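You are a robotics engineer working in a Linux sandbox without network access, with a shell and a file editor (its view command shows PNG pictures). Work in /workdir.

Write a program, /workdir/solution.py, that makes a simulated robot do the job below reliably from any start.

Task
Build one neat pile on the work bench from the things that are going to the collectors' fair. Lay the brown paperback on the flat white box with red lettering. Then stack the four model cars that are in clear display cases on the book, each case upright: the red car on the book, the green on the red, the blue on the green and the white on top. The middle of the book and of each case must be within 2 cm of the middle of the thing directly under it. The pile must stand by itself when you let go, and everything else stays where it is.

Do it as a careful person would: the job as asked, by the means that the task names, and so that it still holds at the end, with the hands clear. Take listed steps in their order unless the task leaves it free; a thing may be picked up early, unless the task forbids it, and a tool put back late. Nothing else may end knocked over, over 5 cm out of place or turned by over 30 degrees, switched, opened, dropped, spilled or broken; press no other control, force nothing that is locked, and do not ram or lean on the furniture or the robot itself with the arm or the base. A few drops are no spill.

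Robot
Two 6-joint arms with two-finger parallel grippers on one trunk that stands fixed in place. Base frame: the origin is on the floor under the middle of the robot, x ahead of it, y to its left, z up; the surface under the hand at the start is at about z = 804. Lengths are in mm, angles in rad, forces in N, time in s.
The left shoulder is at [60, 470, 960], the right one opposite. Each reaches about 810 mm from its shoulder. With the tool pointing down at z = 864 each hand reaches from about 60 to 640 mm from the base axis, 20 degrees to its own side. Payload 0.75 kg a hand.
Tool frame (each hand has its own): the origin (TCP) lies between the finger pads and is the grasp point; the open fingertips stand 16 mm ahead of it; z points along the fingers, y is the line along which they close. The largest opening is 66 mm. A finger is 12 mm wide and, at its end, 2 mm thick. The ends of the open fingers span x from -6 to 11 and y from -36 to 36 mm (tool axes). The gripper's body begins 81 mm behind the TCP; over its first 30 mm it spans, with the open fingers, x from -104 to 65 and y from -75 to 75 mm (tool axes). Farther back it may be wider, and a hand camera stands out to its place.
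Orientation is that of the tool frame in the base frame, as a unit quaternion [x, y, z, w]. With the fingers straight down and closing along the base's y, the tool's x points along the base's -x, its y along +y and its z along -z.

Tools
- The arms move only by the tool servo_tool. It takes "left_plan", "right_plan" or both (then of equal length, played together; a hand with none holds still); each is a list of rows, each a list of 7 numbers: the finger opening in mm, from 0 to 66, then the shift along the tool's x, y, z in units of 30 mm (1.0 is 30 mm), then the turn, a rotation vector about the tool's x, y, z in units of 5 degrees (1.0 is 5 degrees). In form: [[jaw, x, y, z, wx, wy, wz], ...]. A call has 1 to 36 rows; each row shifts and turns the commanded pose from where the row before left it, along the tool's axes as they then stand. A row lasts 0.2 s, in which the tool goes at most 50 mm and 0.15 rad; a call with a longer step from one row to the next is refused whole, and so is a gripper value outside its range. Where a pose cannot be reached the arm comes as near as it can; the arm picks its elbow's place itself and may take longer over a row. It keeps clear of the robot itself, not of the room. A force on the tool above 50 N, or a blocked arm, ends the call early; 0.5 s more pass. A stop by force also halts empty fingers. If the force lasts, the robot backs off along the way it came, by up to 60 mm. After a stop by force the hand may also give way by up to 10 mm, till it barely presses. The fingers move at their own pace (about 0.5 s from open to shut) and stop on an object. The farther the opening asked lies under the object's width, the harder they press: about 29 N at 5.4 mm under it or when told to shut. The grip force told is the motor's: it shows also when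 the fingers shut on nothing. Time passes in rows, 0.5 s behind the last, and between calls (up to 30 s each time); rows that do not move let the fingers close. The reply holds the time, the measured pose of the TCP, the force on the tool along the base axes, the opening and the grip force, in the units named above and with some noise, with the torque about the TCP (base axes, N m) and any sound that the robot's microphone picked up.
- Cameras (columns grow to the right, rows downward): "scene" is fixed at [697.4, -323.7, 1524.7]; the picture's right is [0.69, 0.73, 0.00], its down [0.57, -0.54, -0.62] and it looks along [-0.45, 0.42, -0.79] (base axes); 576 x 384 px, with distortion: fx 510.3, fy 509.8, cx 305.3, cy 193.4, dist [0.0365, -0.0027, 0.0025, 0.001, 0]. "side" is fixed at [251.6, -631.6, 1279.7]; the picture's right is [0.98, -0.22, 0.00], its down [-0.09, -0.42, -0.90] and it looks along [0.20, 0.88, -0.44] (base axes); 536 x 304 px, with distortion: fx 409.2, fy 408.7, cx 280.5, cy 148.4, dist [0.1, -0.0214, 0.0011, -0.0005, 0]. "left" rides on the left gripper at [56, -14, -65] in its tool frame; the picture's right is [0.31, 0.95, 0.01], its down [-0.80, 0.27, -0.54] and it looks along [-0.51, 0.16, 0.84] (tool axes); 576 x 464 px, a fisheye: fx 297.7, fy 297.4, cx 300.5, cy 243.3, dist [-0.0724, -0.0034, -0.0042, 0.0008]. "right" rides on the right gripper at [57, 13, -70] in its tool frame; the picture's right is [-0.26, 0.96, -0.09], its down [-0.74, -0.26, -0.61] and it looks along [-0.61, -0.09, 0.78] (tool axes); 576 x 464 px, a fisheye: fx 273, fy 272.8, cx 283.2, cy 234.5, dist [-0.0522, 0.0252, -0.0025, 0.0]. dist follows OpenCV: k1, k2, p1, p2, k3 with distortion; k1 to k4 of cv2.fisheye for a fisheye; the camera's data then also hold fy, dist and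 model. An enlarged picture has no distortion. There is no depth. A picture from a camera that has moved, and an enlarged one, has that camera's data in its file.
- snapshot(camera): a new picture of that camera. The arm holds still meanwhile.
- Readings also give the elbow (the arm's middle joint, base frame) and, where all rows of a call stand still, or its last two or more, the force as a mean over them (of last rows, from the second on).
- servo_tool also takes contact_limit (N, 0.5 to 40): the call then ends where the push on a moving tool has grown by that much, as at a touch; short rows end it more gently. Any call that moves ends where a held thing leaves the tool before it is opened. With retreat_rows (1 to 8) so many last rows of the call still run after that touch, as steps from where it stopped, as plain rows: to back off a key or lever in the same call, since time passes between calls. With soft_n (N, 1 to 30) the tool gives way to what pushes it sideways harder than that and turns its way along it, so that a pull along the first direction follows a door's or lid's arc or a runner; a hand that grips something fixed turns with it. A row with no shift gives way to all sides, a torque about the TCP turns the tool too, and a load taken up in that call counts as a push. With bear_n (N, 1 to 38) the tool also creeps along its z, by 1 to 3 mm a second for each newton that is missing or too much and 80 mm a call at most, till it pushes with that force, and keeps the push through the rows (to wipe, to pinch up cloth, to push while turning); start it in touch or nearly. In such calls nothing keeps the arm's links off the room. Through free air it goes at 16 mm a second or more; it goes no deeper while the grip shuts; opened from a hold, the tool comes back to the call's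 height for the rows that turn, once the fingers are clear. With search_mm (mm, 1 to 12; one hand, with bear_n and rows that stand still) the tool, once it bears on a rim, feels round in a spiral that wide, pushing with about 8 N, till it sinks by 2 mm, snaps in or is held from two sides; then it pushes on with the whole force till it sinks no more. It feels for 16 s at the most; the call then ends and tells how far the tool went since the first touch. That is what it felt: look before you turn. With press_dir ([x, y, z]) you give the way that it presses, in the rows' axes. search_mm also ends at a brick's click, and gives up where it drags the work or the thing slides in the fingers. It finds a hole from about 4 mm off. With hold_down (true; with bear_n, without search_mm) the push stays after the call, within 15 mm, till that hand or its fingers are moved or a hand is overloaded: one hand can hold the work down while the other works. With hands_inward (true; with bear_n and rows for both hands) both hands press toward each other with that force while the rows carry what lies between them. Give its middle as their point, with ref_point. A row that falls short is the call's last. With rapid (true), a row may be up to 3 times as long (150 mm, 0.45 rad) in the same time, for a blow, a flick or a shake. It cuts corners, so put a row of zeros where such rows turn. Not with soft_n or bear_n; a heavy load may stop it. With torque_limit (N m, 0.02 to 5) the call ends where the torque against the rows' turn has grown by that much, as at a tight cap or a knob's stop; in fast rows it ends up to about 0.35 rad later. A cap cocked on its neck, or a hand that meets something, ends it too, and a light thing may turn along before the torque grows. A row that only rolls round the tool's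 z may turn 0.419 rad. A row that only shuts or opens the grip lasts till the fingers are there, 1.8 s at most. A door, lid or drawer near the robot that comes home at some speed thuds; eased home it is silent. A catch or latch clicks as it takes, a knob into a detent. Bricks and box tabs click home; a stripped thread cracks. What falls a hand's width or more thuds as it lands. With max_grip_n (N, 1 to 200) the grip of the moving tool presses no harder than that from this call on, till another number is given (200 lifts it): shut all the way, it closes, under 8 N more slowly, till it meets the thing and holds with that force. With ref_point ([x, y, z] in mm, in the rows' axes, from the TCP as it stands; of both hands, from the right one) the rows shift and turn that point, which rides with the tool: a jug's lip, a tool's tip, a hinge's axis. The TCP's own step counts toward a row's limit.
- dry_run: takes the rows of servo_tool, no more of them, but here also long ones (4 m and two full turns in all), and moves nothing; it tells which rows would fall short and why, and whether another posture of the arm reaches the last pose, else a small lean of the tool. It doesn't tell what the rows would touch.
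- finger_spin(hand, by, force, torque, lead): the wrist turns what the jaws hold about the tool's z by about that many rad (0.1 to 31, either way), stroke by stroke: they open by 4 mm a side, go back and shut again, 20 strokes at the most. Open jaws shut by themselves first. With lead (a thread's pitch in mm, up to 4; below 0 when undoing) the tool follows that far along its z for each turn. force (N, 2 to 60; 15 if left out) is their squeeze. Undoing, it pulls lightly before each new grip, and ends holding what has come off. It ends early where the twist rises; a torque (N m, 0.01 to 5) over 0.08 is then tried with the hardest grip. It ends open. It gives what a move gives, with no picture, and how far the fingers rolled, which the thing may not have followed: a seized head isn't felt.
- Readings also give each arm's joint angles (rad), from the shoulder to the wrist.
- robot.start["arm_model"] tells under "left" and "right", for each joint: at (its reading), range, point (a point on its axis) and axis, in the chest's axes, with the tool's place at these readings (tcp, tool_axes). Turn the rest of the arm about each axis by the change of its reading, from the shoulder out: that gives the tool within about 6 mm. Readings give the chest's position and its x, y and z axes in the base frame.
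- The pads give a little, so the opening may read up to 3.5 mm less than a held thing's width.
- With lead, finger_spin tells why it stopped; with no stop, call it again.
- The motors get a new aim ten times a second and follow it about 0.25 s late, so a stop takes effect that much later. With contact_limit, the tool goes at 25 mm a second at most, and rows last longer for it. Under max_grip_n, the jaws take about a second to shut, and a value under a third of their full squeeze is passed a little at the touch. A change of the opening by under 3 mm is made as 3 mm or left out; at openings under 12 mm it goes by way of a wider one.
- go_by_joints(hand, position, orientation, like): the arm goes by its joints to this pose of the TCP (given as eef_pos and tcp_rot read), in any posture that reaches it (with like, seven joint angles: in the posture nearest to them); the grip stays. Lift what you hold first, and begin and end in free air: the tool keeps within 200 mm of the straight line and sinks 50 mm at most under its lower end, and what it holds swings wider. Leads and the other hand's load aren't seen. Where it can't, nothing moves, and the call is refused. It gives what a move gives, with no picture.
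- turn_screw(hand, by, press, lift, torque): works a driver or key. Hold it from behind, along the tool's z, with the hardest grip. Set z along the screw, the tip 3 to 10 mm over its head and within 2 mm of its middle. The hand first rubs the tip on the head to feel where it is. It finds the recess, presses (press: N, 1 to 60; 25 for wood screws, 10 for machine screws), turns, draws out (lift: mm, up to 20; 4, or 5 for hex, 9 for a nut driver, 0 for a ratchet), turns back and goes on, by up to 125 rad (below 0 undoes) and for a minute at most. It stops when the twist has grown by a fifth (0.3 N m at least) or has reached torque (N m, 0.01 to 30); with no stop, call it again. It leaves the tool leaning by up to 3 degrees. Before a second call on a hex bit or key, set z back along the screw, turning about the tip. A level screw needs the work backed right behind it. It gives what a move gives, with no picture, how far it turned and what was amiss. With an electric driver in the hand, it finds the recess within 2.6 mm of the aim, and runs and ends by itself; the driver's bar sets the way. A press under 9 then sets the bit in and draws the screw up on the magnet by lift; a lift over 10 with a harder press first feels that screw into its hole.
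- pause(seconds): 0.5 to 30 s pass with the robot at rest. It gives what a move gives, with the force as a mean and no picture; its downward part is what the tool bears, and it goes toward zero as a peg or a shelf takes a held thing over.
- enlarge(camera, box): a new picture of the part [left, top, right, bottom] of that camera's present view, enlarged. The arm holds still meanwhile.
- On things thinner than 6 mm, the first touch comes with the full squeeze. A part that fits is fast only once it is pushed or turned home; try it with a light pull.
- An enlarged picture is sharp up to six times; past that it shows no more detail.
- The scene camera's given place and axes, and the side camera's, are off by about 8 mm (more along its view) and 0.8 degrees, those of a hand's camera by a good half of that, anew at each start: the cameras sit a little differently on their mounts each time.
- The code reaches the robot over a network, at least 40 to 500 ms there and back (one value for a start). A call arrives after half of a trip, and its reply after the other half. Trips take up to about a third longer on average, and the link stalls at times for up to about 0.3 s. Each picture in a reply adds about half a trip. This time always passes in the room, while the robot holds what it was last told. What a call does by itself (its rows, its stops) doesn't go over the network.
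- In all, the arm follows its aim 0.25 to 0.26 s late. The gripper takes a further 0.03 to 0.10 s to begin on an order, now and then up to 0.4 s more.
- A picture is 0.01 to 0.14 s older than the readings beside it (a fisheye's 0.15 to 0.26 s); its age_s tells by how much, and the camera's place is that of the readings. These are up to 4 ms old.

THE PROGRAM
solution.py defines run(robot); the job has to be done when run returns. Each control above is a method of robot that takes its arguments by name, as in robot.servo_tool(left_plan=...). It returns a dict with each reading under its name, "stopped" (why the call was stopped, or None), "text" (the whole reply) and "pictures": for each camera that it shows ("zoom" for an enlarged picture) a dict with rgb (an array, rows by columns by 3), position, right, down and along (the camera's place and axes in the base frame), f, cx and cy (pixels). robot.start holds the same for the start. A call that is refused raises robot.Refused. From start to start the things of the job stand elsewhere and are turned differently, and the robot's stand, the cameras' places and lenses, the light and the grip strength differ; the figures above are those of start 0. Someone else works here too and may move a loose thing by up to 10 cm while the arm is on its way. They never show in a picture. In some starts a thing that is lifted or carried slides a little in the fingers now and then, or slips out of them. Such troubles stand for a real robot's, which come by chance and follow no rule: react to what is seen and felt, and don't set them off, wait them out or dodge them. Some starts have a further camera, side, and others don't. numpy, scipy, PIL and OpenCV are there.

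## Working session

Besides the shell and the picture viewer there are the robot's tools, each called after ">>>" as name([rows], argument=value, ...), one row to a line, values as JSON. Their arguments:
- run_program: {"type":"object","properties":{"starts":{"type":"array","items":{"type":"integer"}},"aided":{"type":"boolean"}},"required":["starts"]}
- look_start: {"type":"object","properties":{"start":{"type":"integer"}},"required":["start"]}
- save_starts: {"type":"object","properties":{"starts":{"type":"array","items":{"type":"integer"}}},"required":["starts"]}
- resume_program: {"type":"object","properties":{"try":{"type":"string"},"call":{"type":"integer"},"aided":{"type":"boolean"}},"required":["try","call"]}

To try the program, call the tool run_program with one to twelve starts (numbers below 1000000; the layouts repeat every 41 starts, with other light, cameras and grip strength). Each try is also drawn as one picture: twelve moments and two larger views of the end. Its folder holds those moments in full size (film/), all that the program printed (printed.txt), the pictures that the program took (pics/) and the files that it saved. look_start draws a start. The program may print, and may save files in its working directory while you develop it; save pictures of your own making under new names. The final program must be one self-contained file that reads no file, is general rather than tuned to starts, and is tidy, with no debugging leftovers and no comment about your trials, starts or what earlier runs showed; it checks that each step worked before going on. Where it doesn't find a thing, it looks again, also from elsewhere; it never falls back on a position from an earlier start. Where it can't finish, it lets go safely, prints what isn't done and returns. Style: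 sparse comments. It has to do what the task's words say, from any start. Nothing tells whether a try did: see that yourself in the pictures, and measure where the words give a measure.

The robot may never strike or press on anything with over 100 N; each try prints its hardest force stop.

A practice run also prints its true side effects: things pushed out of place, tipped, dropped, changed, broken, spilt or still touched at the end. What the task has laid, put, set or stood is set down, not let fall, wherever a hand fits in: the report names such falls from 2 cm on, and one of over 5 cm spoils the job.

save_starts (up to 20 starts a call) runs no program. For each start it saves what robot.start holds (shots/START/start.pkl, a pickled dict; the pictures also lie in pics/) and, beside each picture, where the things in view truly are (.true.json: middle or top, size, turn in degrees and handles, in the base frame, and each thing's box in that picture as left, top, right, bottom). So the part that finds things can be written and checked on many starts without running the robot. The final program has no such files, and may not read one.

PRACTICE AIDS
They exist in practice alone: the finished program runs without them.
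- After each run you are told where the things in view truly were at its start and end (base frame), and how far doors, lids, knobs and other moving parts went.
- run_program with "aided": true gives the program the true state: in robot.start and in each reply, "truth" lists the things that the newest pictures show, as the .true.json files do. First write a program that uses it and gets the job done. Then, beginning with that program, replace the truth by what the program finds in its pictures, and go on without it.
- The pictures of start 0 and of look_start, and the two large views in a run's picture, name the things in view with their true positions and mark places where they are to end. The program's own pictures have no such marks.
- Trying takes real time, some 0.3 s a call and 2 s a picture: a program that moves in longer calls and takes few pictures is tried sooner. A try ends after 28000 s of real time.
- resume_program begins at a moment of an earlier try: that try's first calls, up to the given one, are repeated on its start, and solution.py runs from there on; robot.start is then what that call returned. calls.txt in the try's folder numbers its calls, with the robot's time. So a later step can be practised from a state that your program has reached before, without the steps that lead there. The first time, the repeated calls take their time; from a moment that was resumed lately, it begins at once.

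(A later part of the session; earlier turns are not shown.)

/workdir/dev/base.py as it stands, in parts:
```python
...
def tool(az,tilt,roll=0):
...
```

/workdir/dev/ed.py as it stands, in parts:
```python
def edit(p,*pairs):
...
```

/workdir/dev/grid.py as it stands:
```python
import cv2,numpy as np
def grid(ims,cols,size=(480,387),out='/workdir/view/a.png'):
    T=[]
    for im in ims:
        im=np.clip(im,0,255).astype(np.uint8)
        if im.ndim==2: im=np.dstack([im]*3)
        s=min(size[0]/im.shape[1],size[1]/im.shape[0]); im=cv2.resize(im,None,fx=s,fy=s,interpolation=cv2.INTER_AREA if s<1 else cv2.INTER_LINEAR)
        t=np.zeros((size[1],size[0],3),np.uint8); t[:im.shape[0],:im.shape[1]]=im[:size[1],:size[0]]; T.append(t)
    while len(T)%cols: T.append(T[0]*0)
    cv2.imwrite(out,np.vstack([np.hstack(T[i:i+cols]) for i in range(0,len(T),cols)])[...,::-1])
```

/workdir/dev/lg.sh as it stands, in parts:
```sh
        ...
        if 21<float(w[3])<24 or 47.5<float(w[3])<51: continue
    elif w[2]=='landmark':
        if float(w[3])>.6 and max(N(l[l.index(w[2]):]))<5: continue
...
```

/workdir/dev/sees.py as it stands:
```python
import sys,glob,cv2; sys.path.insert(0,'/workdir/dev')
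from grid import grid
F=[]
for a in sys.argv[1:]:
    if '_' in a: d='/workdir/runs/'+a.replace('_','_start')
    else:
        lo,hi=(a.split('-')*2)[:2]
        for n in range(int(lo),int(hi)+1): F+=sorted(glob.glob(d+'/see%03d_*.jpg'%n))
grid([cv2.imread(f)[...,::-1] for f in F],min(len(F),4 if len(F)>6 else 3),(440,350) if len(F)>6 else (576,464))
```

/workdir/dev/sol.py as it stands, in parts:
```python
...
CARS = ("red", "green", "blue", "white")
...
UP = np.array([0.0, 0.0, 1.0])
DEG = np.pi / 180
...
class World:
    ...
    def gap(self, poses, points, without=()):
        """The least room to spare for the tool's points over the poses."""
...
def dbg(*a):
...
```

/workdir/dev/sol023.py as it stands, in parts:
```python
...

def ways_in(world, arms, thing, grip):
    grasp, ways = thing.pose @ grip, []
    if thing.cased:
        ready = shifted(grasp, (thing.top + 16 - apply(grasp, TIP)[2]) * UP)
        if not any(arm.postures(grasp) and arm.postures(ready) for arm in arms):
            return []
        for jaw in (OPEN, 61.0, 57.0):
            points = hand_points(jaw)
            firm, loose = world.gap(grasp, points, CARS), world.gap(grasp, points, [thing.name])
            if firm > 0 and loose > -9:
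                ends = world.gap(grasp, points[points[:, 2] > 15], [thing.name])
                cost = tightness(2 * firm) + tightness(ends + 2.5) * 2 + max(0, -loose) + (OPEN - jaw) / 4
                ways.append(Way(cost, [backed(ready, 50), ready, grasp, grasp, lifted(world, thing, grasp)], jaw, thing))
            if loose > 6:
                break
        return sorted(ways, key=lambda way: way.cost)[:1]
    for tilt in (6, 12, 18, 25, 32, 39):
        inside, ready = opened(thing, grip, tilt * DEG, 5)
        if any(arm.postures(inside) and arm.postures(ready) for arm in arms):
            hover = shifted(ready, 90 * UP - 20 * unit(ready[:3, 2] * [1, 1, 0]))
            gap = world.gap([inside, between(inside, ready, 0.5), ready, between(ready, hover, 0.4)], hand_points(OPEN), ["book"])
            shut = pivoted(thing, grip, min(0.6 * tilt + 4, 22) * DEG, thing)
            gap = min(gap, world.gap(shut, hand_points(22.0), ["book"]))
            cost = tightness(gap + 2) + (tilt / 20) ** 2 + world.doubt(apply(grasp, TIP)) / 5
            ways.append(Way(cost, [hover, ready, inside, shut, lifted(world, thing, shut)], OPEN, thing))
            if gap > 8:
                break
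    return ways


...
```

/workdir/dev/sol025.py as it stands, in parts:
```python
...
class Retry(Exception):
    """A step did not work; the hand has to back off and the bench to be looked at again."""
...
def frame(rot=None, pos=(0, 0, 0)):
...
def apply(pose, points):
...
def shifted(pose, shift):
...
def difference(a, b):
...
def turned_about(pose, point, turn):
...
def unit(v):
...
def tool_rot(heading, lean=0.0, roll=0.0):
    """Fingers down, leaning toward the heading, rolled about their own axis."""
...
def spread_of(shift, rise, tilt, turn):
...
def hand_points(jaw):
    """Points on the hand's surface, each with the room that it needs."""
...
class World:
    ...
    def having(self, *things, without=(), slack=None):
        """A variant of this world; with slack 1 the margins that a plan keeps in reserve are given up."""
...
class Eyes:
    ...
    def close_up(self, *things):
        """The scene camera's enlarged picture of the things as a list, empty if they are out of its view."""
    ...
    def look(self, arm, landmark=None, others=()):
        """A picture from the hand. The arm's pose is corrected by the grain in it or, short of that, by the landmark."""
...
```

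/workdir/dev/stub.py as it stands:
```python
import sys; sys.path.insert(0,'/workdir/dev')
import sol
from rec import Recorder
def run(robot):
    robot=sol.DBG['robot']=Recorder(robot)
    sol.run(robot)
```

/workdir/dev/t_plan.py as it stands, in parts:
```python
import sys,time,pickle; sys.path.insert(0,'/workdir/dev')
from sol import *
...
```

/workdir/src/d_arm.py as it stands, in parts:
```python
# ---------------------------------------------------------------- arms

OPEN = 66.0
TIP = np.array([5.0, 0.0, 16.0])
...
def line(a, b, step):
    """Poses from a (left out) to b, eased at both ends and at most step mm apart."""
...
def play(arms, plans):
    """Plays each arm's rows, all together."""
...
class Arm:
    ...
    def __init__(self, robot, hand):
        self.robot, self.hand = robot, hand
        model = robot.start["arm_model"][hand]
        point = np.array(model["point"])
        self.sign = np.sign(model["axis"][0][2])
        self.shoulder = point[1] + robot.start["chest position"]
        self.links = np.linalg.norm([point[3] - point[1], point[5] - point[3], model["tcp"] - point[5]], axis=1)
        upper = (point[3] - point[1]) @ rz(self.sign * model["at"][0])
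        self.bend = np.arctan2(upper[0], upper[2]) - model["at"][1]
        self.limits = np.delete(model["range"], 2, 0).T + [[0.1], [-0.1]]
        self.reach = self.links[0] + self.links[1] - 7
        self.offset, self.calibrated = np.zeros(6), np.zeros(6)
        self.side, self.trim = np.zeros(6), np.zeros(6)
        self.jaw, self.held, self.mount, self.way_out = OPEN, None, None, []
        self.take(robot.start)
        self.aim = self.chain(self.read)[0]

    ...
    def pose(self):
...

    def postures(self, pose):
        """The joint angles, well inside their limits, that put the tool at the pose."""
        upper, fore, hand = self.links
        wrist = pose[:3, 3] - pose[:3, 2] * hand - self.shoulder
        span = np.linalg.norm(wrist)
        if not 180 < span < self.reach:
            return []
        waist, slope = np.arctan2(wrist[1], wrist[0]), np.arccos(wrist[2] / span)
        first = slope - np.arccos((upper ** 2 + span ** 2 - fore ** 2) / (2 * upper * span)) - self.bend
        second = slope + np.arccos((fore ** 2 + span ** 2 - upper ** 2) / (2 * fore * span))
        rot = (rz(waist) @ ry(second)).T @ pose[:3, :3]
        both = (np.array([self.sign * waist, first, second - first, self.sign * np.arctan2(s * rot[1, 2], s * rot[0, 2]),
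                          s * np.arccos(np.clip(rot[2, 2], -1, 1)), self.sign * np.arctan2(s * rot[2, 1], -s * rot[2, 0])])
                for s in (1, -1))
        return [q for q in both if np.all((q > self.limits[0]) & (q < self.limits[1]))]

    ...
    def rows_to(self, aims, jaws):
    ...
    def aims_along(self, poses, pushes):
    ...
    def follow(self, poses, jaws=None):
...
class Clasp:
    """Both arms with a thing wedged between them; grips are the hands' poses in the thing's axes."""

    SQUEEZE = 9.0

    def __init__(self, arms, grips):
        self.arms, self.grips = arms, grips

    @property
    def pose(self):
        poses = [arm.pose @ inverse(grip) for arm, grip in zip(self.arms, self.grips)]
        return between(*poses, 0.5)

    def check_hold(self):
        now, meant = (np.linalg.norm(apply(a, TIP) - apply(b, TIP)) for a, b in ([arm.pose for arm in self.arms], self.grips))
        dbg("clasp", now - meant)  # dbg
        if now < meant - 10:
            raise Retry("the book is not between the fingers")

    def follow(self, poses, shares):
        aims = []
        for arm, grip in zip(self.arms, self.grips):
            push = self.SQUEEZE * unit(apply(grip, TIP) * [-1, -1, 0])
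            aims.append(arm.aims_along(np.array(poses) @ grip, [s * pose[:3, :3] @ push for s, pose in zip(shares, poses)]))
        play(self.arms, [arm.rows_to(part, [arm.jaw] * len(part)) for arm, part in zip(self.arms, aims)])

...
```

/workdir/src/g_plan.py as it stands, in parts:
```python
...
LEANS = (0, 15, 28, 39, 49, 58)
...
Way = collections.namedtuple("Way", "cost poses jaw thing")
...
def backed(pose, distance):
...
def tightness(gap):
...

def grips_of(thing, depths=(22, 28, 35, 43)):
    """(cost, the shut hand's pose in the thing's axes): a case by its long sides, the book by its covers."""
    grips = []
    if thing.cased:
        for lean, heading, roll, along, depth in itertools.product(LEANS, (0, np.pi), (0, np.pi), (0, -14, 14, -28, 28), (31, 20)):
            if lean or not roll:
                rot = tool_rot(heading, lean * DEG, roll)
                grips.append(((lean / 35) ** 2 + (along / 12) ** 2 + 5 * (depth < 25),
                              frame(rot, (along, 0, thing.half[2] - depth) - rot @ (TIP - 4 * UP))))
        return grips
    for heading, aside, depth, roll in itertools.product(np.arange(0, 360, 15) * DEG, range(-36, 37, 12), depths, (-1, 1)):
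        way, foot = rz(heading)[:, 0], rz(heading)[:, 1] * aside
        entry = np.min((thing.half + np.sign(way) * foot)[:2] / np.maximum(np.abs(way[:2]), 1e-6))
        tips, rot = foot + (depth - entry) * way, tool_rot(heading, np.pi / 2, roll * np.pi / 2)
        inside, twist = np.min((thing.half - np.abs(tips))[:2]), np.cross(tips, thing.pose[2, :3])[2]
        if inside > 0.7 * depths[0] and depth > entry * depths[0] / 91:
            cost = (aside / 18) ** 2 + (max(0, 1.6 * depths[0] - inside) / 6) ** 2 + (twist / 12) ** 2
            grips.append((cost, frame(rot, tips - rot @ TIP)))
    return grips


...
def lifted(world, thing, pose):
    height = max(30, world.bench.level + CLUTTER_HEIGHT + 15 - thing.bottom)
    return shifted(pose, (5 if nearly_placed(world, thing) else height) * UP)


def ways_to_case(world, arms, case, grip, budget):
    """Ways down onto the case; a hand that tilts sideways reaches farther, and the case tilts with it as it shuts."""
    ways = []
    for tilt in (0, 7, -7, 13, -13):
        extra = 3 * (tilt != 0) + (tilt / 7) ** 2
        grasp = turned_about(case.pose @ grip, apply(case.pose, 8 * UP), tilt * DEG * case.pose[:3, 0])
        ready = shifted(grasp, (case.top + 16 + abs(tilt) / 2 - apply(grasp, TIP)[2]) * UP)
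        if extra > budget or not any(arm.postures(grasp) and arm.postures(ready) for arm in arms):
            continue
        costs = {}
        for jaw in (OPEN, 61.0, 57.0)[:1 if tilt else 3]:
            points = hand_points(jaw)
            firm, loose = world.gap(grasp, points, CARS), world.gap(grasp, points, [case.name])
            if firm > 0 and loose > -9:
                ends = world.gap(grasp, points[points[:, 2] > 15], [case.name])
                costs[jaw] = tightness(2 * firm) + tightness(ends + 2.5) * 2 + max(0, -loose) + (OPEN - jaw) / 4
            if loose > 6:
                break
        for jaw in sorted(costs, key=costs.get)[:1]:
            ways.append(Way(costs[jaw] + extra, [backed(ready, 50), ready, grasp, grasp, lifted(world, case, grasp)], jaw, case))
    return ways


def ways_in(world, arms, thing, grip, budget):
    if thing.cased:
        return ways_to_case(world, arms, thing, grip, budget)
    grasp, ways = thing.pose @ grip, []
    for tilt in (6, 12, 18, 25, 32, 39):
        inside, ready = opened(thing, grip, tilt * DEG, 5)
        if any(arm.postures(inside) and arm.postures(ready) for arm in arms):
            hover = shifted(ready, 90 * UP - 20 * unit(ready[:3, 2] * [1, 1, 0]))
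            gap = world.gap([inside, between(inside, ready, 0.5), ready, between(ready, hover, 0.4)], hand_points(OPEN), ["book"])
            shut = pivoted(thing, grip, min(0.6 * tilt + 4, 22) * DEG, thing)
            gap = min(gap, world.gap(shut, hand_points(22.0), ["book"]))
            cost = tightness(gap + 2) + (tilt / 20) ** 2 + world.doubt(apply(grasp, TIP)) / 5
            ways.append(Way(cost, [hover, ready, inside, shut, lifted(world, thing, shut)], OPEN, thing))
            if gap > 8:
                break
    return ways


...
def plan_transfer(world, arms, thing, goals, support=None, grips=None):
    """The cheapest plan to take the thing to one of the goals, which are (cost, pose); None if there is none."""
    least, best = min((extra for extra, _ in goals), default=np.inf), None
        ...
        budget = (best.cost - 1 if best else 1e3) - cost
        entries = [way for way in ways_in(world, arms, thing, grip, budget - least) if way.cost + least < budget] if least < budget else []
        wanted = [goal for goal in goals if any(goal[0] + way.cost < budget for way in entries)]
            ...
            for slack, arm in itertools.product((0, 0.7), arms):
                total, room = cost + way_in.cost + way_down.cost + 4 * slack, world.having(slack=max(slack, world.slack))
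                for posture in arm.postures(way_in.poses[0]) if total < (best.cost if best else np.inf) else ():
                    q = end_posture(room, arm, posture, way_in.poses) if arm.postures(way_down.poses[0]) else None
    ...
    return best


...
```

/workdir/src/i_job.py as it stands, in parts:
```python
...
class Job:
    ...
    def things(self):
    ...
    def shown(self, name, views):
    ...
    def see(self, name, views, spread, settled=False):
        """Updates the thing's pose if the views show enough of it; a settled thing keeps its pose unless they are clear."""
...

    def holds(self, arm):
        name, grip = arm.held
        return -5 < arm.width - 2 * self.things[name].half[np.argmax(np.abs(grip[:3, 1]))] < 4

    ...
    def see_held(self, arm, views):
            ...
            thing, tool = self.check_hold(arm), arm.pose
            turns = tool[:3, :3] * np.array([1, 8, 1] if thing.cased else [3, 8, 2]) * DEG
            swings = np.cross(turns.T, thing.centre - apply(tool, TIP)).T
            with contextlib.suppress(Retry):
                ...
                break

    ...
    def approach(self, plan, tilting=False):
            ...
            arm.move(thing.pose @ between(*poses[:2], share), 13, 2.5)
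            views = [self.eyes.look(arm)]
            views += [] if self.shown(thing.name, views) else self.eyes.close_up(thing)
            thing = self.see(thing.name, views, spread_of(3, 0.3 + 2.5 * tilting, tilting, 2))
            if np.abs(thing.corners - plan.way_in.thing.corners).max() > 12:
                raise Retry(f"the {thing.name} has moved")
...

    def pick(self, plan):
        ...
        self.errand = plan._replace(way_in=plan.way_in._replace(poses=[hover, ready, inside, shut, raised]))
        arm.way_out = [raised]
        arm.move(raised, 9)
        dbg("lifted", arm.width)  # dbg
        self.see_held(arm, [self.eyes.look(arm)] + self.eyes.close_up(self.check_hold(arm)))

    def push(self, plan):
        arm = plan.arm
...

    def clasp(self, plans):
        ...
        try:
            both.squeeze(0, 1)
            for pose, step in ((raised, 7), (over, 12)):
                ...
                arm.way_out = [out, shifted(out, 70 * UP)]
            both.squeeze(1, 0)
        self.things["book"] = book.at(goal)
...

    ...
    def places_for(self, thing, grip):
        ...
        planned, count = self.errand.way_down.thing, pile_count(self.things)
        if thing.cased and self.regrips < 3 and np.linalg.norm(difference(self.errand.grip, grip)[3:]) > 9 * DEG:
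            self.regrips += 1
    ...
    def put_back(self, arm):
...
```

```bash
cd /workdir && grep -E "SQUEEZE|clasp|\] F |RETRY|\[[0-9]+, [0-9]+, [0-9]+\]" runs/026_start57/log.txt | cut -c1-120 | sed 's/^\[[0-9]* [0-9]*s\]//' | tr '\n' ';' | sed 's/SQUEEZE/\nSQ/g'; python dev/sees.py 026_57 $(grep -E "\[[0-9]+, [0-9]+, [0-9]+\]" runs/026_start57/log.txt | sed 's/.*see#\([0-9]*\).*/\1/')
```

```text
 RETRY the book is not where it should be; 
SQ 14; F 26.02 26.52; clasp -3.55; F 13.24 11.66; clasp -6.85; F 24.74 8.16; see#9 book share 0.72 [88, 67, 42] moved [ 5.1 -1.4  0.2] [-0.1  3.2 -2.8] at [315.5 -58.6 887.9]; F 16.77 28.05; F 18.34 28.55; F 45.01 17.17; F 14.41 21.59; RETRY trial 4; 
SQ 19; F 23.37 18.63; F 12.78 7.28; RETRY a move was stopped: stopped in row 5 (right hand): the force on the tool passed its limit at 50 N (the ; 
SQ 24; F 20.15 15.56; F 10.14 4.32; RETRY a move was stopped: stopped in row 5 (right hand): the force on the tool passed its limit at 50 N (the ; see#25 book share 0.80 [77, 150, 171] moved [ 4.4 -7.  -1.4] [-0.4 -0.5  0.1] at [309.  161.2 805.9]; RETRY trial 2; 
SQ 14; F 26.89 44.39; clasp -1.08; F 15.91 14.1; clasp -4.27; F 23.39 13.02; see#32 book share 0.61 [86, 65, 36] moved [ 2.8 -3.6  5.3] [ 0.4  4.1 -3.2] at [316.3 -60.5 893.7]; F 13.75 37.98; F 21.07 31.22; F 16.19 13.77; F 7.59 7.53; RETRY trial 1;
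```

View /workdir/view/a.png

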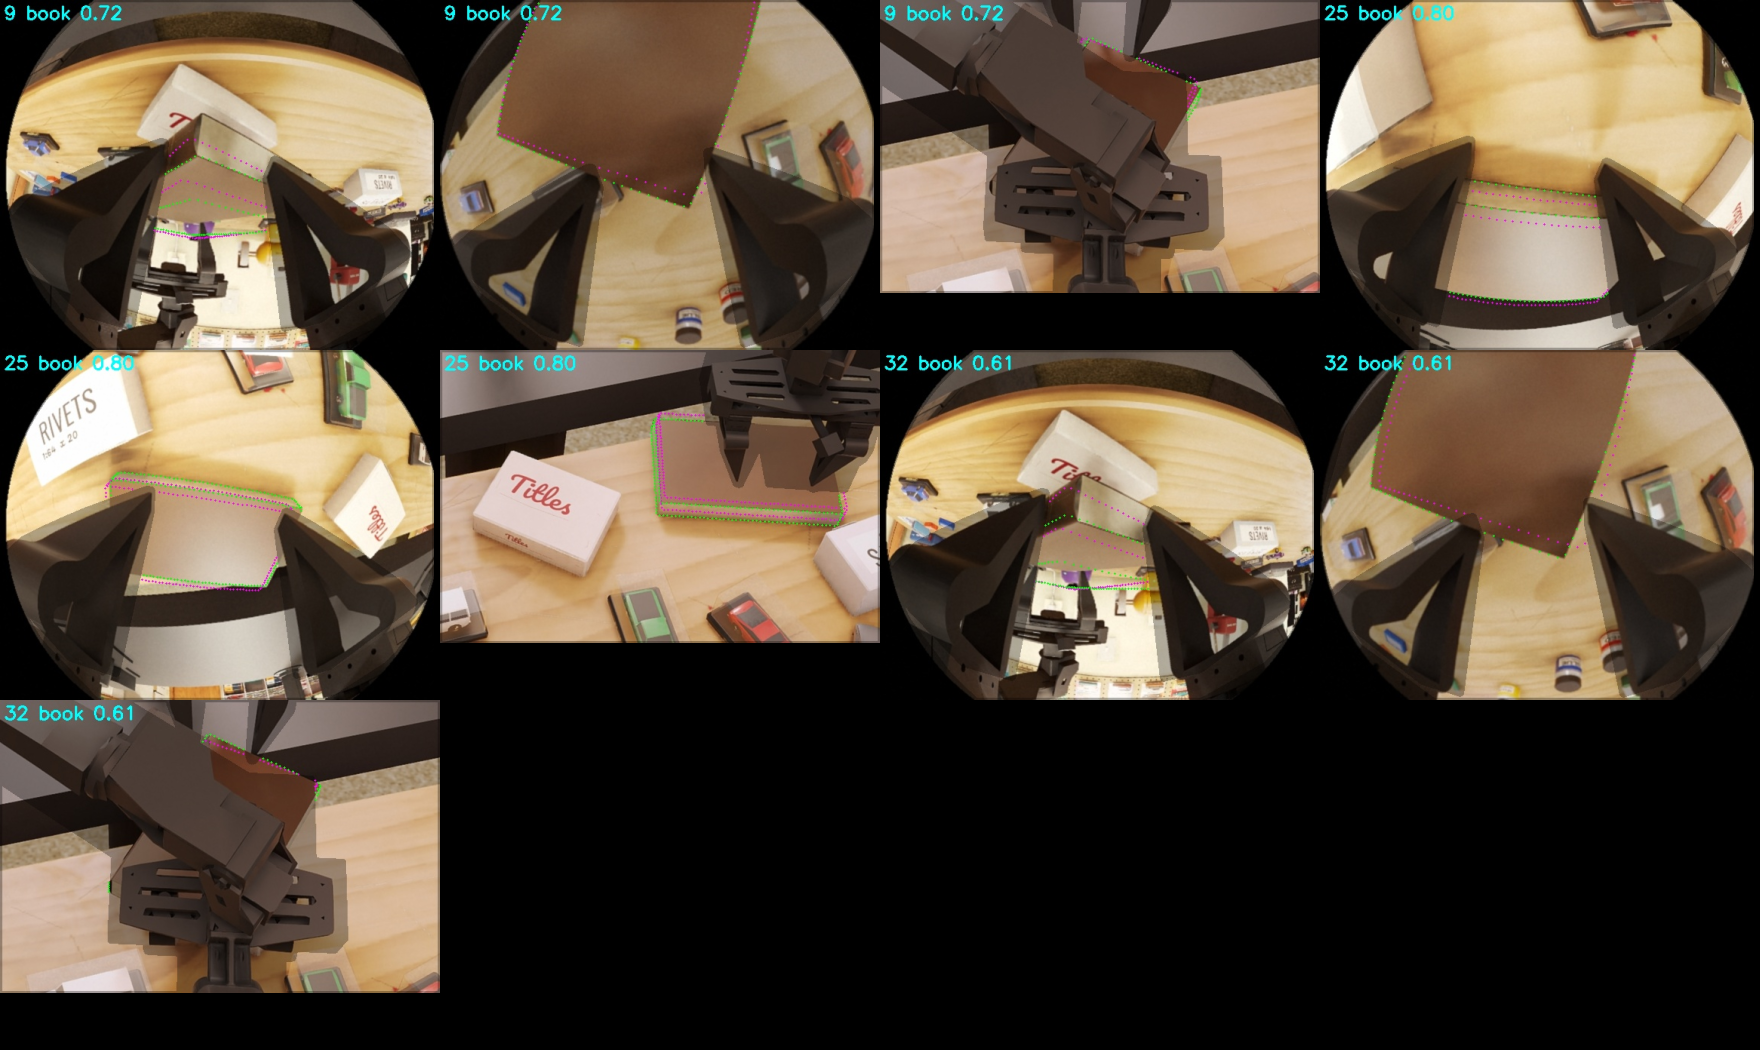

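```bash
cd /workdir && cat > /tmp/e.py <<'E'
import sys; sys.path.insert(0,'/workdir/dev')
from ed import edit
edit('d_arm.py',
('''    SQUEEZE = 9.0

    def __init__(self, arms, grips):
        self.arms, self.grips = arms, grips
''','''    def __init__(self, arms, grips):
        self.arms, self.grips, self.force = arms, grips, 0.0
'''),
('now < meant - 10','now < meant - 12'),
('    def follow(self, poses, shares):','\n\n# ------','''    def follow(self, poses, force):
        aims, forces = [], np.interp(range(len(poses)), (-1, 2), (self.force, force))
        for arm, grip in zip(self.arms, self.grips):
            inward = np.array(poses)[:, :3, :3] @ unit(apply(grip, TIP) * [-1, -1, 0])
            aims.append(arm.aims_along(np.array(poses) @ grip, forces[:, None] * inward))
        self.force = force
        play(self.arms, [arm.rows_to(part, [arm.jaw] * len(part)) for arm, part in zip(self.arms, aims)])

    def squeeze(self, force):
        self.follow([self.pose] * 4, force)

    def move(self, goal, step):
        """Friction in the joints takes from the squeeze on the way up and adds to it on the way down."""
        self.follow(line(self.pose, goal, step), 14 + 3 * unit(difference(self.pose, goal)[:3])[2])
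'''))
edit('i_job.py',
('both.squeeze(0, 1)','both.squeeze(10)'),('both.squeeze(1, 0)','both.squeeze(0)'),
('''        return -5 < arm.width - 2 * self.things[name].half[np.argmax(np.abs(grip[:3, 1]))] < 4''',
 '''        return -5 < arm.width - 2 * self.things[name].half[np.argmax(np.abs(grip[:3, 1]))] < 6'''),
('''            turns = tool[:3, :3] * np.array([1, 8, 1] if thing.cased else [3, 8, 2]) * DEG
''','''            rock = 1 + 15 * abs(tool[2, 1])
            turns = tool[:3, :3] * np.array([rock, 8, rock] if thing.cased else [3, 8, 2]) * DEG
'''),
('''    def holds(self, arm):''','''    def see_from(self, arm, name, spread):
        """Sees the thing from the hand alone if that picture is clear, or else together with the scene camera."""
        views = [self.eyes.look(arm)]
        with contextlib.suppress(Retry):
            if self.shown(name, views):
                return self.see(name, views, spread)
        return self.see(name, views + self.eyes.close_up(self.things[name]), spread)

    def holds(self, arm):'''),
('''            views = [self.eyes.look(arm)]
            views += [] if self.shown(thing.name, views) else self.eyes.close_up(thing)
            thing = self.see(thing.name, views, spread_of(3, 0.3 + 2.5 * tilting, tilting, 2))
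''','''            thing = self.see_from(arm, thing.name, spread_of(3, 0.3 + 2.5 * tilting, tilting, 2))
'''),
('''        arm.way_out = [raised]
        arm.move(raised, 9)
''','''        self.lift(arm, raised)
'''),
('''    def push(self, plan):''','''    def lift(self, arm, raised):
        """An arm that is stretched far may rise only for a higher aim."""
        arm.way_out = [raised]
        for extra in (0, 25):
            arm.move(shifted(raised, extra * UP), 9)
            dbg("raised", raised[2, 3] - arm.pose[2, 3])  # dbg
            if arm.pose[2, 3] > raised[2, 3] - 20:
                return
        arm.lifts_within = arm.stretch(arm.pose) - 30
        self.put_back(arm)
        raise Retry(f"the {arm.hand} arm does not rise")

    def push(self, plan):'''),
('np.linalg.norm(difference(self.errand.grip, grip)[3:]) > 9 * DEG','abs(difference(self.errand.grip, grip)[3:] @ grip[:3, 1]) > 9 * DEG'))
edit('d_arm.py',
('''        self.reach = self.links[0] + self.links[1] - 7
''','''        self.reach, self.lifts_within = self.links[0] + self.links[1] - 7, np.inf
'''),
('''    def postures(self, pose):''','''    def stretch(self, pose):
        """The lever by which a load in the hand bears on the shoulder."""
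        return np.linalg.norm((pose[:3, 3] - self.shoulder)[:2])

    def postures(self, pose):'''))
edit('g_plan.py',
('''        for lean, heading, roll, along, depth in itertools.product(LEANS''','''        return grips
    for heading, aside''','''        for lean, heading, roll, along, depth in itertools.product(LEANS, (0, np.pi), (0, np.pi), (0, -14, 14, -28, 28), (31, 20)):
            rot = tool_rot(heading, lean * DEG, roll)
            grip = frame(rot, (along, 0, thing.half[2] - depth) - rot @ (TIP - 4 * UP))
            cost = (lean / 35) ** 2 + (along / 12) ** 2 + 5 * (depth < 25)
            grips += [(cost, grip)] if lean or not roll else []
            for tilt in (7, -7, 13, -13) if lean > 20 and depth > 25 else ():
                grips.append((cost + 3 + (tilt / 7) ** 2, turned_about(grip, 8 * UP, np.array([tilt * DEG, 0, 0]))))
'''),
('def ways_to_case(','def ways_in(','''def ways_to_case(world, arms, case, grip):
    grasp, costs = case.pose @ grip, {}
    ready = shifted(grasp, (case.top + 16 + OPEN / 2 * abs(grasp[2, 1]) - apply(grasp, TIP)[2]) * UP)
    if not any(arm.postures(grasp) and arm.postures(ready) for arm in arms):
        return []
    for jaw in (OPEN, 61.0, 57.0) if abs(grip[2, 1]) < 0.01 else (OPEN,):
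        points = hand_points(jaw)
        firm, loose = world.gap(grasp, points, CARS), world.gap(grasp, points, [case.name])
        if firm > 0 and loose > -9:
            ends = world.gap(grasp, points[points[:, 2] > 15], [case.name])
            costs[jaw] = tightness(2 * firm) + tightness(ends + 2.5) * 2 + max(0, -loose) + (OPEN - jaw) / 4
        if loose > 6:
            break
    poses = [backed(ready, 50), ready, grasp, grasp, lifted(world, case, grasp)]
    return [Way(costs[jaw], poses, jaw, case) for jaw in sorted(costs, key=costs.get)[:1]]


'''),
('def ways_in(world, arms, thing, grip, budget):','def ways_in(world, arms, thing, grip):'),
('ways_to_case(world, arms, thing, grip, budget)','ways_to_case(world, arms, thing, grip)'),
('ways_in(world, arms, thing, grip, budget - least)','ways_in(world, arms, thing, grip)'),
('height = max(30, world.bench.level','height = max(50, world.bench.level'),
('''                total, room = cost + way_in.cost + way_down.cost + 4 * slack, world.having(slack=max(slack, world.slack))
                for posture in arm.postures(way_in''','''                total = cost + way_in.cost + way_down.cost + 4 * slack + strain(arm, thing, way_in.poses[-1])
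                room = world.having(slack=max(slack, world.slack))
                for posture in arm.postures(way_in'''),
('def grips_of(','''def strain(arm, thing, pose):
    stretch = arm.stretch(pose)
    return (max(0, stretch - (720 if thing.cased else 680)) / 25) ** 2 + 30 * (stretch > arm.lifts_within)


def grips_of('''))
E
python /tmp/e.py && ./build.sh && for s in 18 25 26 29; do cp runs/025_start$s/w1.pk cache/world$s.pk; done; sed -i "s/    elif w\[2\]=='landmark':/    elif w[2]=='raised':\n        if abs(float(w[3]))<13: continue\n    elif w[2]=='landmark':/" dev/lg.sh; dev/lg.sh 025_25 025_29 | grep -B2 -A2 RETRY; grep survey runs/025_start25/log.txt runs/025_start29/log.txt | grep -o "blue [^]]*"; time OMP_NUM_THREADS=1 python dev/t_plan.py 18 29
```

```text
[46 61s] PLAN book left c8.0(3.3 1.5) tip[62. -24. 0.] head -88>-45 pitch 18>25 jaw66 [426.1 278. 864.8] > [338.2 -32.7 847.4] 135
[236 338s] see#27 blue share 0.00 [34, 52] moved [0. 0. 0.] [0. 0. 0.] at [355.3 -264.4 829.7]
[236 338s] RETRY the blue is not where it should be
== 025_29
[44 54s] PLAN book right c9.2(3.4 3.4) tip[-60. 29. 0.] head 72>95 pitch 25>25 jaw66 [453.9 232.7 864. ] > [322.9 31.8 842.7] 110
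--
[215 284s] see#25 red share 0.59 [20, 42] moved [1.5 0.3 -0.1] [0. 0. 1.3] at [323.4 30.4 876.9]
[224 294s] see#27 blue share 0.00 [65] moved [0. 0. 0.] [0. 0. 0.] at [288.6 -361.9 825. ]
[224 294s] RETRY the blue is not where it should be
[355 464s] see#45 red share 0.57 [42] moved [-1. 0.1 0. ] [0. -0. 1.] at [323.1 31. 876.1]
blue [ 355.4 -264.6  829.7
blue [ 391.  -205.   829.9
blue [ 288.4 -361.9  824.9
blue [ 269.2 -277.8  825.1
18 box y-52 green l c20(3 3) [-25  -2] p41>41 z813 y-90 7s | book l c8(4 4) [-54   0] p18>25 z831 y-52 6s | book l c17(7 7) [-55  45] p39>37 z831 y-52 6s | red l c0(0 0) [0 0] p90>90 z865 y-52 | green l c0(0 0) [0 0] p90>90 z912 y-52 | blue r c2(0 0) [3 0] p41>41 z959 y-52 | white l c6(1 0) [-2  0] p62>62 z1006 y-52
29 box y-70 book l c10(6 2) [59 12] p39>25 z843 y-70 8s | red r c0(0 0) [1 0] p75>75 z877 y-70 | green r c1(0 0) [1 0] p75>75 z924 y-70 | blue r c1(0 0) [2 0] p62>62 z971 y-70 | white r c1(0 0) [2 0] p62>62 z1018 y-70
real	0m29.507s
user	0m29.379s
sys	0m0.084s
```

```bash
cd /workdir && cp dev/stub.py solution.py && cp dev/sol.py dev/sol027.py
```

```text
(no output)
```

>>> run_program(starts=[57,18,29,30,31,34])

```text
start 57: the program ran to its end; ended at 1093 s after 785 calls; force stops 2, the hardest at 53 N; side effects: none; picture: runs/027_start57/film.png
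truly, at the start (base frame, mm): paperback middle [319.0, 150.0, 813.0], turned 167.0 degrees; document box middle [307.0, -52.0, 817.0], turned 48.0 degrees; cased model car middle [424.0, 75.0, 826.0], turned 16.0 degrees; cased model car middle [459.0, -1.0, 826.0], turned -3.0 degrees; cased model car middle [329.0, -391.0, 826.0], turned -104.0 degrees; cased model car middle [394.0, -193.0, 826.0], turned -89.0 degrees; flat rechargeable battery middle [531.0, -306.0, 810.0], turned -62.0 degrees; parts box middle [432.0, 239.0, 827.0], turned -91.0 degrees; paint jar cap middle [601.0, -148.0, 843.0], turned -125.0 degrees; flat rechargeable battery middle [556.0, -373.0, 810.0], turned 19.0 degrees; paint jar cap middle [579.0, -83.0, 843.0], turned -100.0 degrees; dull fastback body shell middle [529.0, 179.0, 811.0], turned -30.0 degrees; paint jar middle [601.0, -148.0, 819.0], turned -125.0 degrees; resin window mould middle [514.0, -464.0, 809.0], turned -132.0 degrees; paint jar middle [579.0, -83.0, 819.0], turned -100.0 degrees; paint jar cap middle [657.0, -273.0, 843.0], turned -88.0 degrees
truly, at the end (base frame, mm): paperback middle [301.0, -54.0, 843.0], turned -7.0 degrees; document box middle [307.0, -52.0, 817.0], turned 49.0 degrees; cased model car middle [301.0, -55.0, 878.0], turned -45.0 degrees; cased model car middle [298.0, -50.0, 925.0], turned 134.0 degrees; cased model car middle [299.0, -49.0, 972.0], turned 134.0 degrees; cased model car middle [301.0, -50.0, 1019.0], turned -47.0 degrees; resin window mould middle [514.0, -464.0, 809.0], turned -132.0 degrees; parts box middle [432.0, 239.0, 827.0], turned -91.0 degrees; rear wheels middle [548.0, 433.0, 820.0], turned to -0.0 degrees (shut 0.0, open 360.0); rebuilt sedan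 middle [561.0, 414.0, 814.0], turned -57.0 degrees; flat rechargeable battery middle [556.0, -373.0, 810.0], turned 19.0 degrees; flat rechargeable battery middle [531.0, -306.0, 810.0], turned -62.0 degrees; resin window mould middle [549.0, -589.0, 809.0], turned -86.0 degrees; front wheels middle [573.0, 394.0, 820.0], turned to -0.0 degrees (shut 0.0, open 360.0)
truly, parts that move: front wheels turns from 0 (shut) to 360 (open) degrees: -0 at the start, -0 to -0 on the way, -0 at the end; rear wheels turns from 0 (shut) to 360 (open) degrees: -0 at the start, -0 to -0 on the way, -0 at the end; front wheels turns from 0 (shut) to 360 (open) degrees: -0 at the start, -0 to -0 on the way, -0 at the end; front wheels turns from 0 (shut) to 360 (open) degrees: -0 at the start, -0 to -0 on the way, -0 at the end; rear wheels turns from 0 (shut) to 360 (open) degrees: -0 at the start, -0 to -0 on the way, -0 at the end; rear wheels turns from 0 (shut) to 360 (open) degrees: -0 at the start, -0 to -0 on the way, -0 at the end; battery contact spring slides from 0 (shut) to 2 (open) mm: -0 at the start, -0 to -0 on the way, -0 at the end; press lever turns from 0 (shut) to 85 (open) degrees: -0 at the start, -0 to -0 on the way, -0 at the end
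the book is not where it should be
a move was stopped: stopped in row 16 (left hand): the force on the tool passed its limit at 53 N (the readings are from after the stop); the commanded pose is now the measured one
a move was stopped: stopped in row 8 (left hand): the force on the tool passed its limit at 50 N (the readings are from after the stop); the commanded pose is now the measured one
a move was stopped: stopped in row 4 (left hand): the held thing left the tool; the commanded pose is now the measured one
the red cannot be set down as it sits in the fingers
the red cannot be set down as it sits in the fingers
no way to move the blue

start 18: the program ran to its end; ended at 460 s after 333 calls; force stops 0; side effects: none; picture: runs/027_start18/film.png
truly, at the start (base frame, mm): paperback middle [454.0, 313.0, 856.0], turned -85.0 degrees; document box middle [342.0, 54.0, 808.0], turned 129.0 degrees; cased model car middle [517.0, 207.0, 816.0], turned 18.0 degrees; cased model car middle [637.0, 104.0, 816.0], turned 18.0 degrees; cased model car middle [369.0, -119.0, 816.0], turned -86.0 degrees; cased model car middle [474.0, -25.0, 816.0], turned -69.0 degrees; parts box middle [454.0, 312.0, 819.0], turned -85.0 degrees; rebuilt sedan middle [526.0, 430.0, 804.0], turned -86.0 degrees; dull fastback body shell middle [580.0, 328.0, 801.0], turned -47.0 degrees; dull van body shell middle [631.0, 218.0, 807.0], turned -86.0 degrees
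truly, at the end (base frame, mm): paperback middle [336.0, 59.0, 834.0], turned -31.0 degrees; document box middle [342.0, 54.0, 808.0], turned 129.0 degrees; cased model car middle [335.0, 59.0, 868.0], turned -53.0 degrees; cased model car middle [336.0, 59.0, 915.0], turned -53.0 degrees; cased model car middle [334.0, 62.0, 962.0], turned -53.0 degrees; cased model car middle [333.0, 63.0, 1009.0], turned -53.0 degrees; parts box middle [454.0, 309.0, 819.0], turned -85.0 degrees; rebuilt sedan middle [526.0, 430.0, 804.0], turned -86.0 degrees
truly, parts that move: rear wheels turns from 0 (shut) to 360 (open) degrees: -0 at the start, -0 to -0 on the way, -0 at the end; front wheels turns from 0 (shut) to 360 (open) degrees: -0 at the start, -0 to -0 on the way, -0 at the end; rear wheels turns from 0 (shut) to 360 (open) degrees: -0 at the start, -0 to -0 on the way, -0 at the end; rear wheels turns from 0 (shut) to 360 (open) degrees: -0 at the start, -0 to -0 on the way, -0 at the end; front wheels turns from 0 (shut) to 360 (open) degrees: -0 at the start, -0 to -0 on the way, -0 at the end; front wheels turns from 0 (shut) to 360 (open) degrees: -0 at the start, -0 to -0 on the way, -0 at the end; sealer switch turns from -12 (shut) to 12 (open) degrees: -12 at the start, -12 to -12 on the way, -12 at the end; battery contact spring slides from 0 (shut) to 2 (open) mm: -0 at the start, -0 to -0 on the way, -0 at the end

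start 29: the program ran to its end; ended at 722 s after 548 calls; force stops 0; side effects: none; picture: runs/027_start29/film.png
truly, at the start (base frame, mm): paperback middle [455.0, 237.0, 869.0], turned -94.0 degrees; document box middle [320.0, 40.0, 822.0], turned 109.0 degrees; cased model car middle [499.0, -140.0, 830.0], turned -2.0 degrees; cased model car middle [443.0, -56.0, 830.0], turned 13.0 degrees; cased model car middle [285.0, -363.0, 830.0], turned -92.0 degrees; cased model car middle [400.0, -223.0, 830.0], turned -83.0 degrees; parts box middle [455.0, 236.0, 833.0], turned -94.0 degrees; dull fastback body shell middle [557.0, 123.0, 815.0], turned -67.0 degrees; dull van body shell middle [600.0, 26.0, 821.0], turned -95.0 degrees; paint jar cap middle [613.0, -122.0, 847.0], turned -71.0 degrees; paint jar middle [613.0, -122.0, 824.0], turned -71.0 degrees; paint jar cap middle [587.0, -195.0, 847.0], turned -72.0 degrees; polishing compound bar middle [650.0, -66.0, 819.0], turned -15.0 degrees; paint jar middle [587.0, -195.0, 824.0], turned -72.0 degrees; rebuilt sedan middle [590.0, 334.0, 818.0], turned -96.0 degrees; wheel axle middle [705.0, 173.0, 815.0], turned -143.0 degrees
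truly, at the end (base frame, mm): paperback middle [319.0, 42.0, 848.0], turned -71.0 degrees; document box middle [321.0, 36.0, 822.0], turned 107.0 degrees; cased model car middle [319.0, 41.0, 882.0], turned 106.0 degrees; cased model car middle [317.0, 40.0, 929.0], turned 105.0 degrees; cased model car middle [319.0, 41.0, 976.0], turned -75.0 degrees; cased model car middle [323.0, 30.0, 1023.0], turned -75.0 degrees; resin window mould middle [479.0, -568.0, 814.0], turned -104.0 degrees; resin window mould middle [512.0, -476.0, 814.0], turned -73.0 degrees; parts box middle [453.0, 236.0, 833.0], turned -92.0 degrees
truly, parts that move: rear wheels turns from 0 (shut) to 360 (open) degrees: -0 at the start, -0 to -0 on the way, -0 at the end; front wheels turns from 0 (shut) to 360 (open) degrees: -0 at the start, -0 to -0 on the way, -0 at the end; front wheels turns from 0 (shut) to 360 (open) degrees: -0 at the start, -0 to -0 on the way, -0 at the end; rear wheels turns from 0 (shut) to 360 (open) degrees: -0 at the start, -0 to -0 on the way, -0 at the end; front wheels turns from 0 (shut) to 360 (open) degrees: -0 at the start, -0 to -0 on the way, -0 at the end; rear wheels turns from 0 (shut) to 360 (open) degrees: -0 at the start, -0 to -0 on the way, -0 at the end; battery contact spring slides from 0 (shut) to 2 (open) mm: -0 at the start, -0 to -0 on the way, -0 at the end; drill feed lever turns from 0 (shut) to 62 (open) degrees: -0 at the start, -0 to -0 on the way, -0 at the end
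the left hand is held up
the book cannot be set down as it sits in the fingers
there is no place for the book
the red is not where it should be

start 30: the program ran to its end; ended at 278 s after 214 calls; force stops 0; side effects: none; picture: runs/027_start30/film.png
truly, at the start (base frame, mm): paperback middle [471.0, 246.0, 870.0], turned -94.0 degrees; document box middle [322.0, 12.0, 820.0], turned 61.0 degrees; cased model car middle [532.0, 105.0, 828.0], turned -2.0 degrees; cased model car middle [565.0, 28.0, 828.0], turned 12.0 degrees; cased model car middle [310.0, -257.0, 828.0], turned -94.0 degrees; cased model car middle [426.0, -99.0, 828.0], turned -82.0 degrees; paint jar cap middle [605.0, -164.0, 845.0], turned -47.0 degrees; paint jar middle [605.0, -164.0, 822.0], turned -47.0 degrees; flat rechargeable battery middle [570.0, -298.0, 812.0], turned 28.0 degrees; flat rechargeable battery middle [539.0, -348.0, 812.0], turned -15.0 degrees; paint jar cap middle [645.0, -111.0, 845.0], turned -86.0 degrees; scrap sedan middle [621.0, 635.0, 816.0], turned -104.0 degrees; paint jar middle [645.0, -111.0, 822.0], turned -86.0 degrees; rear wheels middle [602.0, 550.0, 820.0], turned to -0.0 degrees (shut 0.0, open 360.0); torn mould middle [623.0, 841.0, 812.0], turned -106.0 degrees; scrap coupe middle [668.0, 731.0, 815.0], turned -88.0 degrees
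truly, at the end (base frame, mm): paperback middle [471.0, 246.0, 870.0], turned -94.0 degrees; document box middle [322.0, 12.0, 820.0], turned 61.0 degrees; cased model car middle [532.0, 105.0, 828.0], turned -2.0 degrees; cased model car middle [565.0, 28.0, 828.0], turned 12.0 degrees; cased model car middle [310.0, -257.0, 828.0], turned -94.0 degrees; cased model car middle [426.0, -99.0, 828.0], turned -82.0 degrees; resin window mould middle [534.0, -492.0, 812.0], turned -94.0 degrees; resin window mould middle [529.0, -562.0, 812.0], turned -84.0 degrees; parts box middle [471.0, 245.0, 832.0], turned -94.0 degrees; flat rechargeable battery middle [539.0, -348.0, 812.0], turned -15.0 degrees
truly, parts that move: rear wheels turns from 0 (shut) to 360 (open) degrees: -0 at the start, -0 to -0 on the way, -0 at the end; rear wheels turns from 0 (shut) to 360 (open) degrees: -0 at the start, -0 to -0 on the way, -0 at the end; front wheels turns from 0 (shut) to 360 (open) degrees: -0 at the start, -0 to -0 on the way, -0 at the end; rear wheels turns from 0 (shut) to 360 (open) degrees: -0 at the start, -0 to -0 on the way, -0 at the end; front wheels turns from 0 (shut) to 360 (open) degrees: -0 at the start, -0 to -0 on the way, -0 at the end; front wheels turns from 0 (shut) to 360 (open) degrees: -0 at the start, -0 to -0 on the way, -0 at the end; battery contact spring slides from 0 (shut) to 2 (open) mm: -0 at the start, -0 to -0 on the way, -0 at the end
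no way to move the book
no way to move the book
no way to move the book
no way to move the book
Not done (no way to move the book). Not on the pile: book, red, green, blue, white

start 31: the program ran to its end; ended at 352 s after 283 calls; force stops 0; side effects: none; picture: runs/027_start31/film.png
truly, at the start (base frame, mm): paperback middle [446.0, 299.0, 854.0], turned -88.0 degrees; document box middle [320.0, 139.0, 808.0], turned 75.0 degrees; cased model car middle [476.0, 147.0, 817.0], turned 6.0 degrees; cased model car middle [455.0, 7.0, 817.0], turned 7.0 degrees; cased model car middle [348.0, -32.0, 817.0], turned -69.0 degrees; cased model car middle [557.0, -113.0, 817.0], turned -97.0 degrees; parts box middle [446.0, 298.0, 818.0], turned -88.0 degrees; rear wheels middle [510.0, 468.0, 811.0], turned to -0.0 degrees (shut 0.0, open 360.0); front wheels middle [546.0, 438.0, 811.0], turned to -0.0 degrees (shut 0.0, open 360.0); rebuilt sedan middle [528.0, 453.0, 804.0], turned -40.0 degrees; paint jar cap middle [632.0, -110.0, 833.0], turned -80.0 degrees; dull fastback body shell middle [595.0, 274.0, 802.0], turned -72.0 degrees; paint jar cap middle [638.0, -45.0, 833.0], turned -61.0 degrees; paint jar middle [632.0, -110.0, 810.0], turned -80.0 degrees; paint jar middle [638.0, -45.0, 810.0], turned -61.0 degrees; dull van body shell middle [595.0, 137.0, 807.0], turned -141.0 degrees
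truly, at the end (base frame, mm): paperback middle [317.0, 141.0, 834.0], turned -30.0 degrees; document box middle [320.0, 139.0, 808.0], turned 75.0 degrees; cased model car middle [317.0, 141.0, 868.0], turned 75.0 degrees; cased model car middle [317.0, 142.0, 915.0], turned 75.0 degrees; cased model car middle [317.0, 142.0, 962.0], turned -105.0 degrees; cased model car middle [318.0, 142.0, 1009.0], turned -105.0 degrees; parts box middle [446.0, 298.0, 818.0], turned -88.0 degrees; rear wheels middle [510.0, 468.0, 811.0], turned to -0.0 degrees (shut 0.0, open 360.0); rebuilt sedan middle [528.0, 453.0, 804.0], turned -40.0 degrees; front wheels middle [546.0, 438.0, 811.0], turned to -0.0 degrees (shut 0.0, open 360.0)
truly, parts that move: rear wheels turns from 0 (shut) to 360 (open) degrees: -0 at the start, -0 to -0 on the way, -0 at the end; front wheels turns from 0 (shut) to 360 (open) degrees: -0 at the start, -0 to -0 on the way, -0 at the end; front wheels turns from 0 (shut) to 360 (open) degrees: -0 at the start, -0 to -0 on the way, -0 at the end; front wheels turns from 0 (shut) to 360 (open) degrees: -0 at the start, -0 to -0 on the way, -0 at the end; press lever turns from 0 (shut) to 85 (open) degrees: -0 at the start, -0 to -0 on the way, -0 at the end; sealer switch turns from -12 (shut) to 12 (open) degrees: -12 at the start, -12 to -12 on the way, -12 at the end; drill feed lever turns from 0 (shut) to 62 (open) degrees: -0 at the start, -0 to -0 on the way, -0 at the end; press ram slides from 0 (shut) to 52 (open) mm: 0 at the start, 0 to 0 on the way, 0 at the end

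start 34: the program ran to its end; ended at 1614 s after 1195 calls; force stops 0; side effects: none; picture: runs/027_start34/film.png
truly, at the start (base frame, mm): paperback middle [477.0, 257.0, 863.0], turned -83.0 degrees; document box middle [410.0, -58.0, 813.0], turned 105.0 degrees; cased model car middle [604.0, 48.0, 822.0], turned 26.0 degrees; cased model car middle [573.0, -76.0, 822.0], turned -6.0 degrees; cased model car middle [400.0, -264.0, 822.0], turned -74.0 degrees; cased model car middle [521.0, -219.0, 822.0], turned -101.0 degrees; parts box middle [477.0, 256.0, 825.0], turned -83.0 degrees; front wheels middle [561.0, 351.0, 816.0], turned to -0.0 degrees (shut 0.0, open 360.0); dull fastback body shell middle [636.0, 231.0, 807.0], turned -32.0 degrees; rebuilt sedan middle [581.0, 363.0, 809.0], turned -150.0 degrees; paint jar cap middle [691.0, -229.0, 838.0], turned -27.0 degrees; rear wheels middle [601.0, 375.0, 816.0], turned to -0.0 degrees (shut 0.0, open 360.0); paint jar middle [691.0, -229.0, 815.0], turned -27.0 degrees
truly, at the end (base frame, mm): paperback middle [477.0, 257.0, 863.0], turned -83.0 degrees; document box middle [410.0, -58.0, 813.0], turned 105.0 degrees; cased model car middle [546.0, -335.0, 822.0], turned 45.0 degrees; cased model car middle [546.0, 82.0, 822.0], turned 45.0 degrees; cased model car middle [400.0, -264.0, 822.0], turned -74.0 degrees; cased model car middle [521.0, -219.0, 822.0], turned -101.0 degrees; parts box middle [477.0, 256.0, 825.0], turned -83.0 degrees; front wheels middle [561.0, 351.0, 816.0], turned to -0.0 degrees (shut 0.0, open 360.0)
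truly, parts that move: front wheels turns from 0 (shut) to 360 (open) degrees: -0 at the start, -0 to -0 on the way, -0 at the end; rear wheels turns from 0 (shut) to 360 (open) degrees: -0 at the start, -0 to -0 on the way, -0 at the end; press lever turns from 0 (shut) to 85 (open) degrees: -0 at the start, -0 to -0 on the way, -0 at the end; front wheels turns from 0 (shut) to 360 (open) degrees: -0 at the start, -0 to -0 on the way, -0 at the end; front wheels turns from 0 (shut) to 360 (open) degrees: -0 at the start, -0 to -0 on the way, -0 at the end; rear wheels turns from 0 (shut) to 360 (open) degrees: -0 at the start, -0 to -0 on the way, -0 at the end; rear wheels turns from 0 (shut) to 360 (open) degrees: -0 at the start, -0 to -0 on the way, -0 at the end; sealer switch turns from -12 (shut) to 12 (open) degrees: -12 at the start, -12 to -12 on the way, -12 at the end
Not done (too many steps). Not on the pile: book, red, green, blue, white
```

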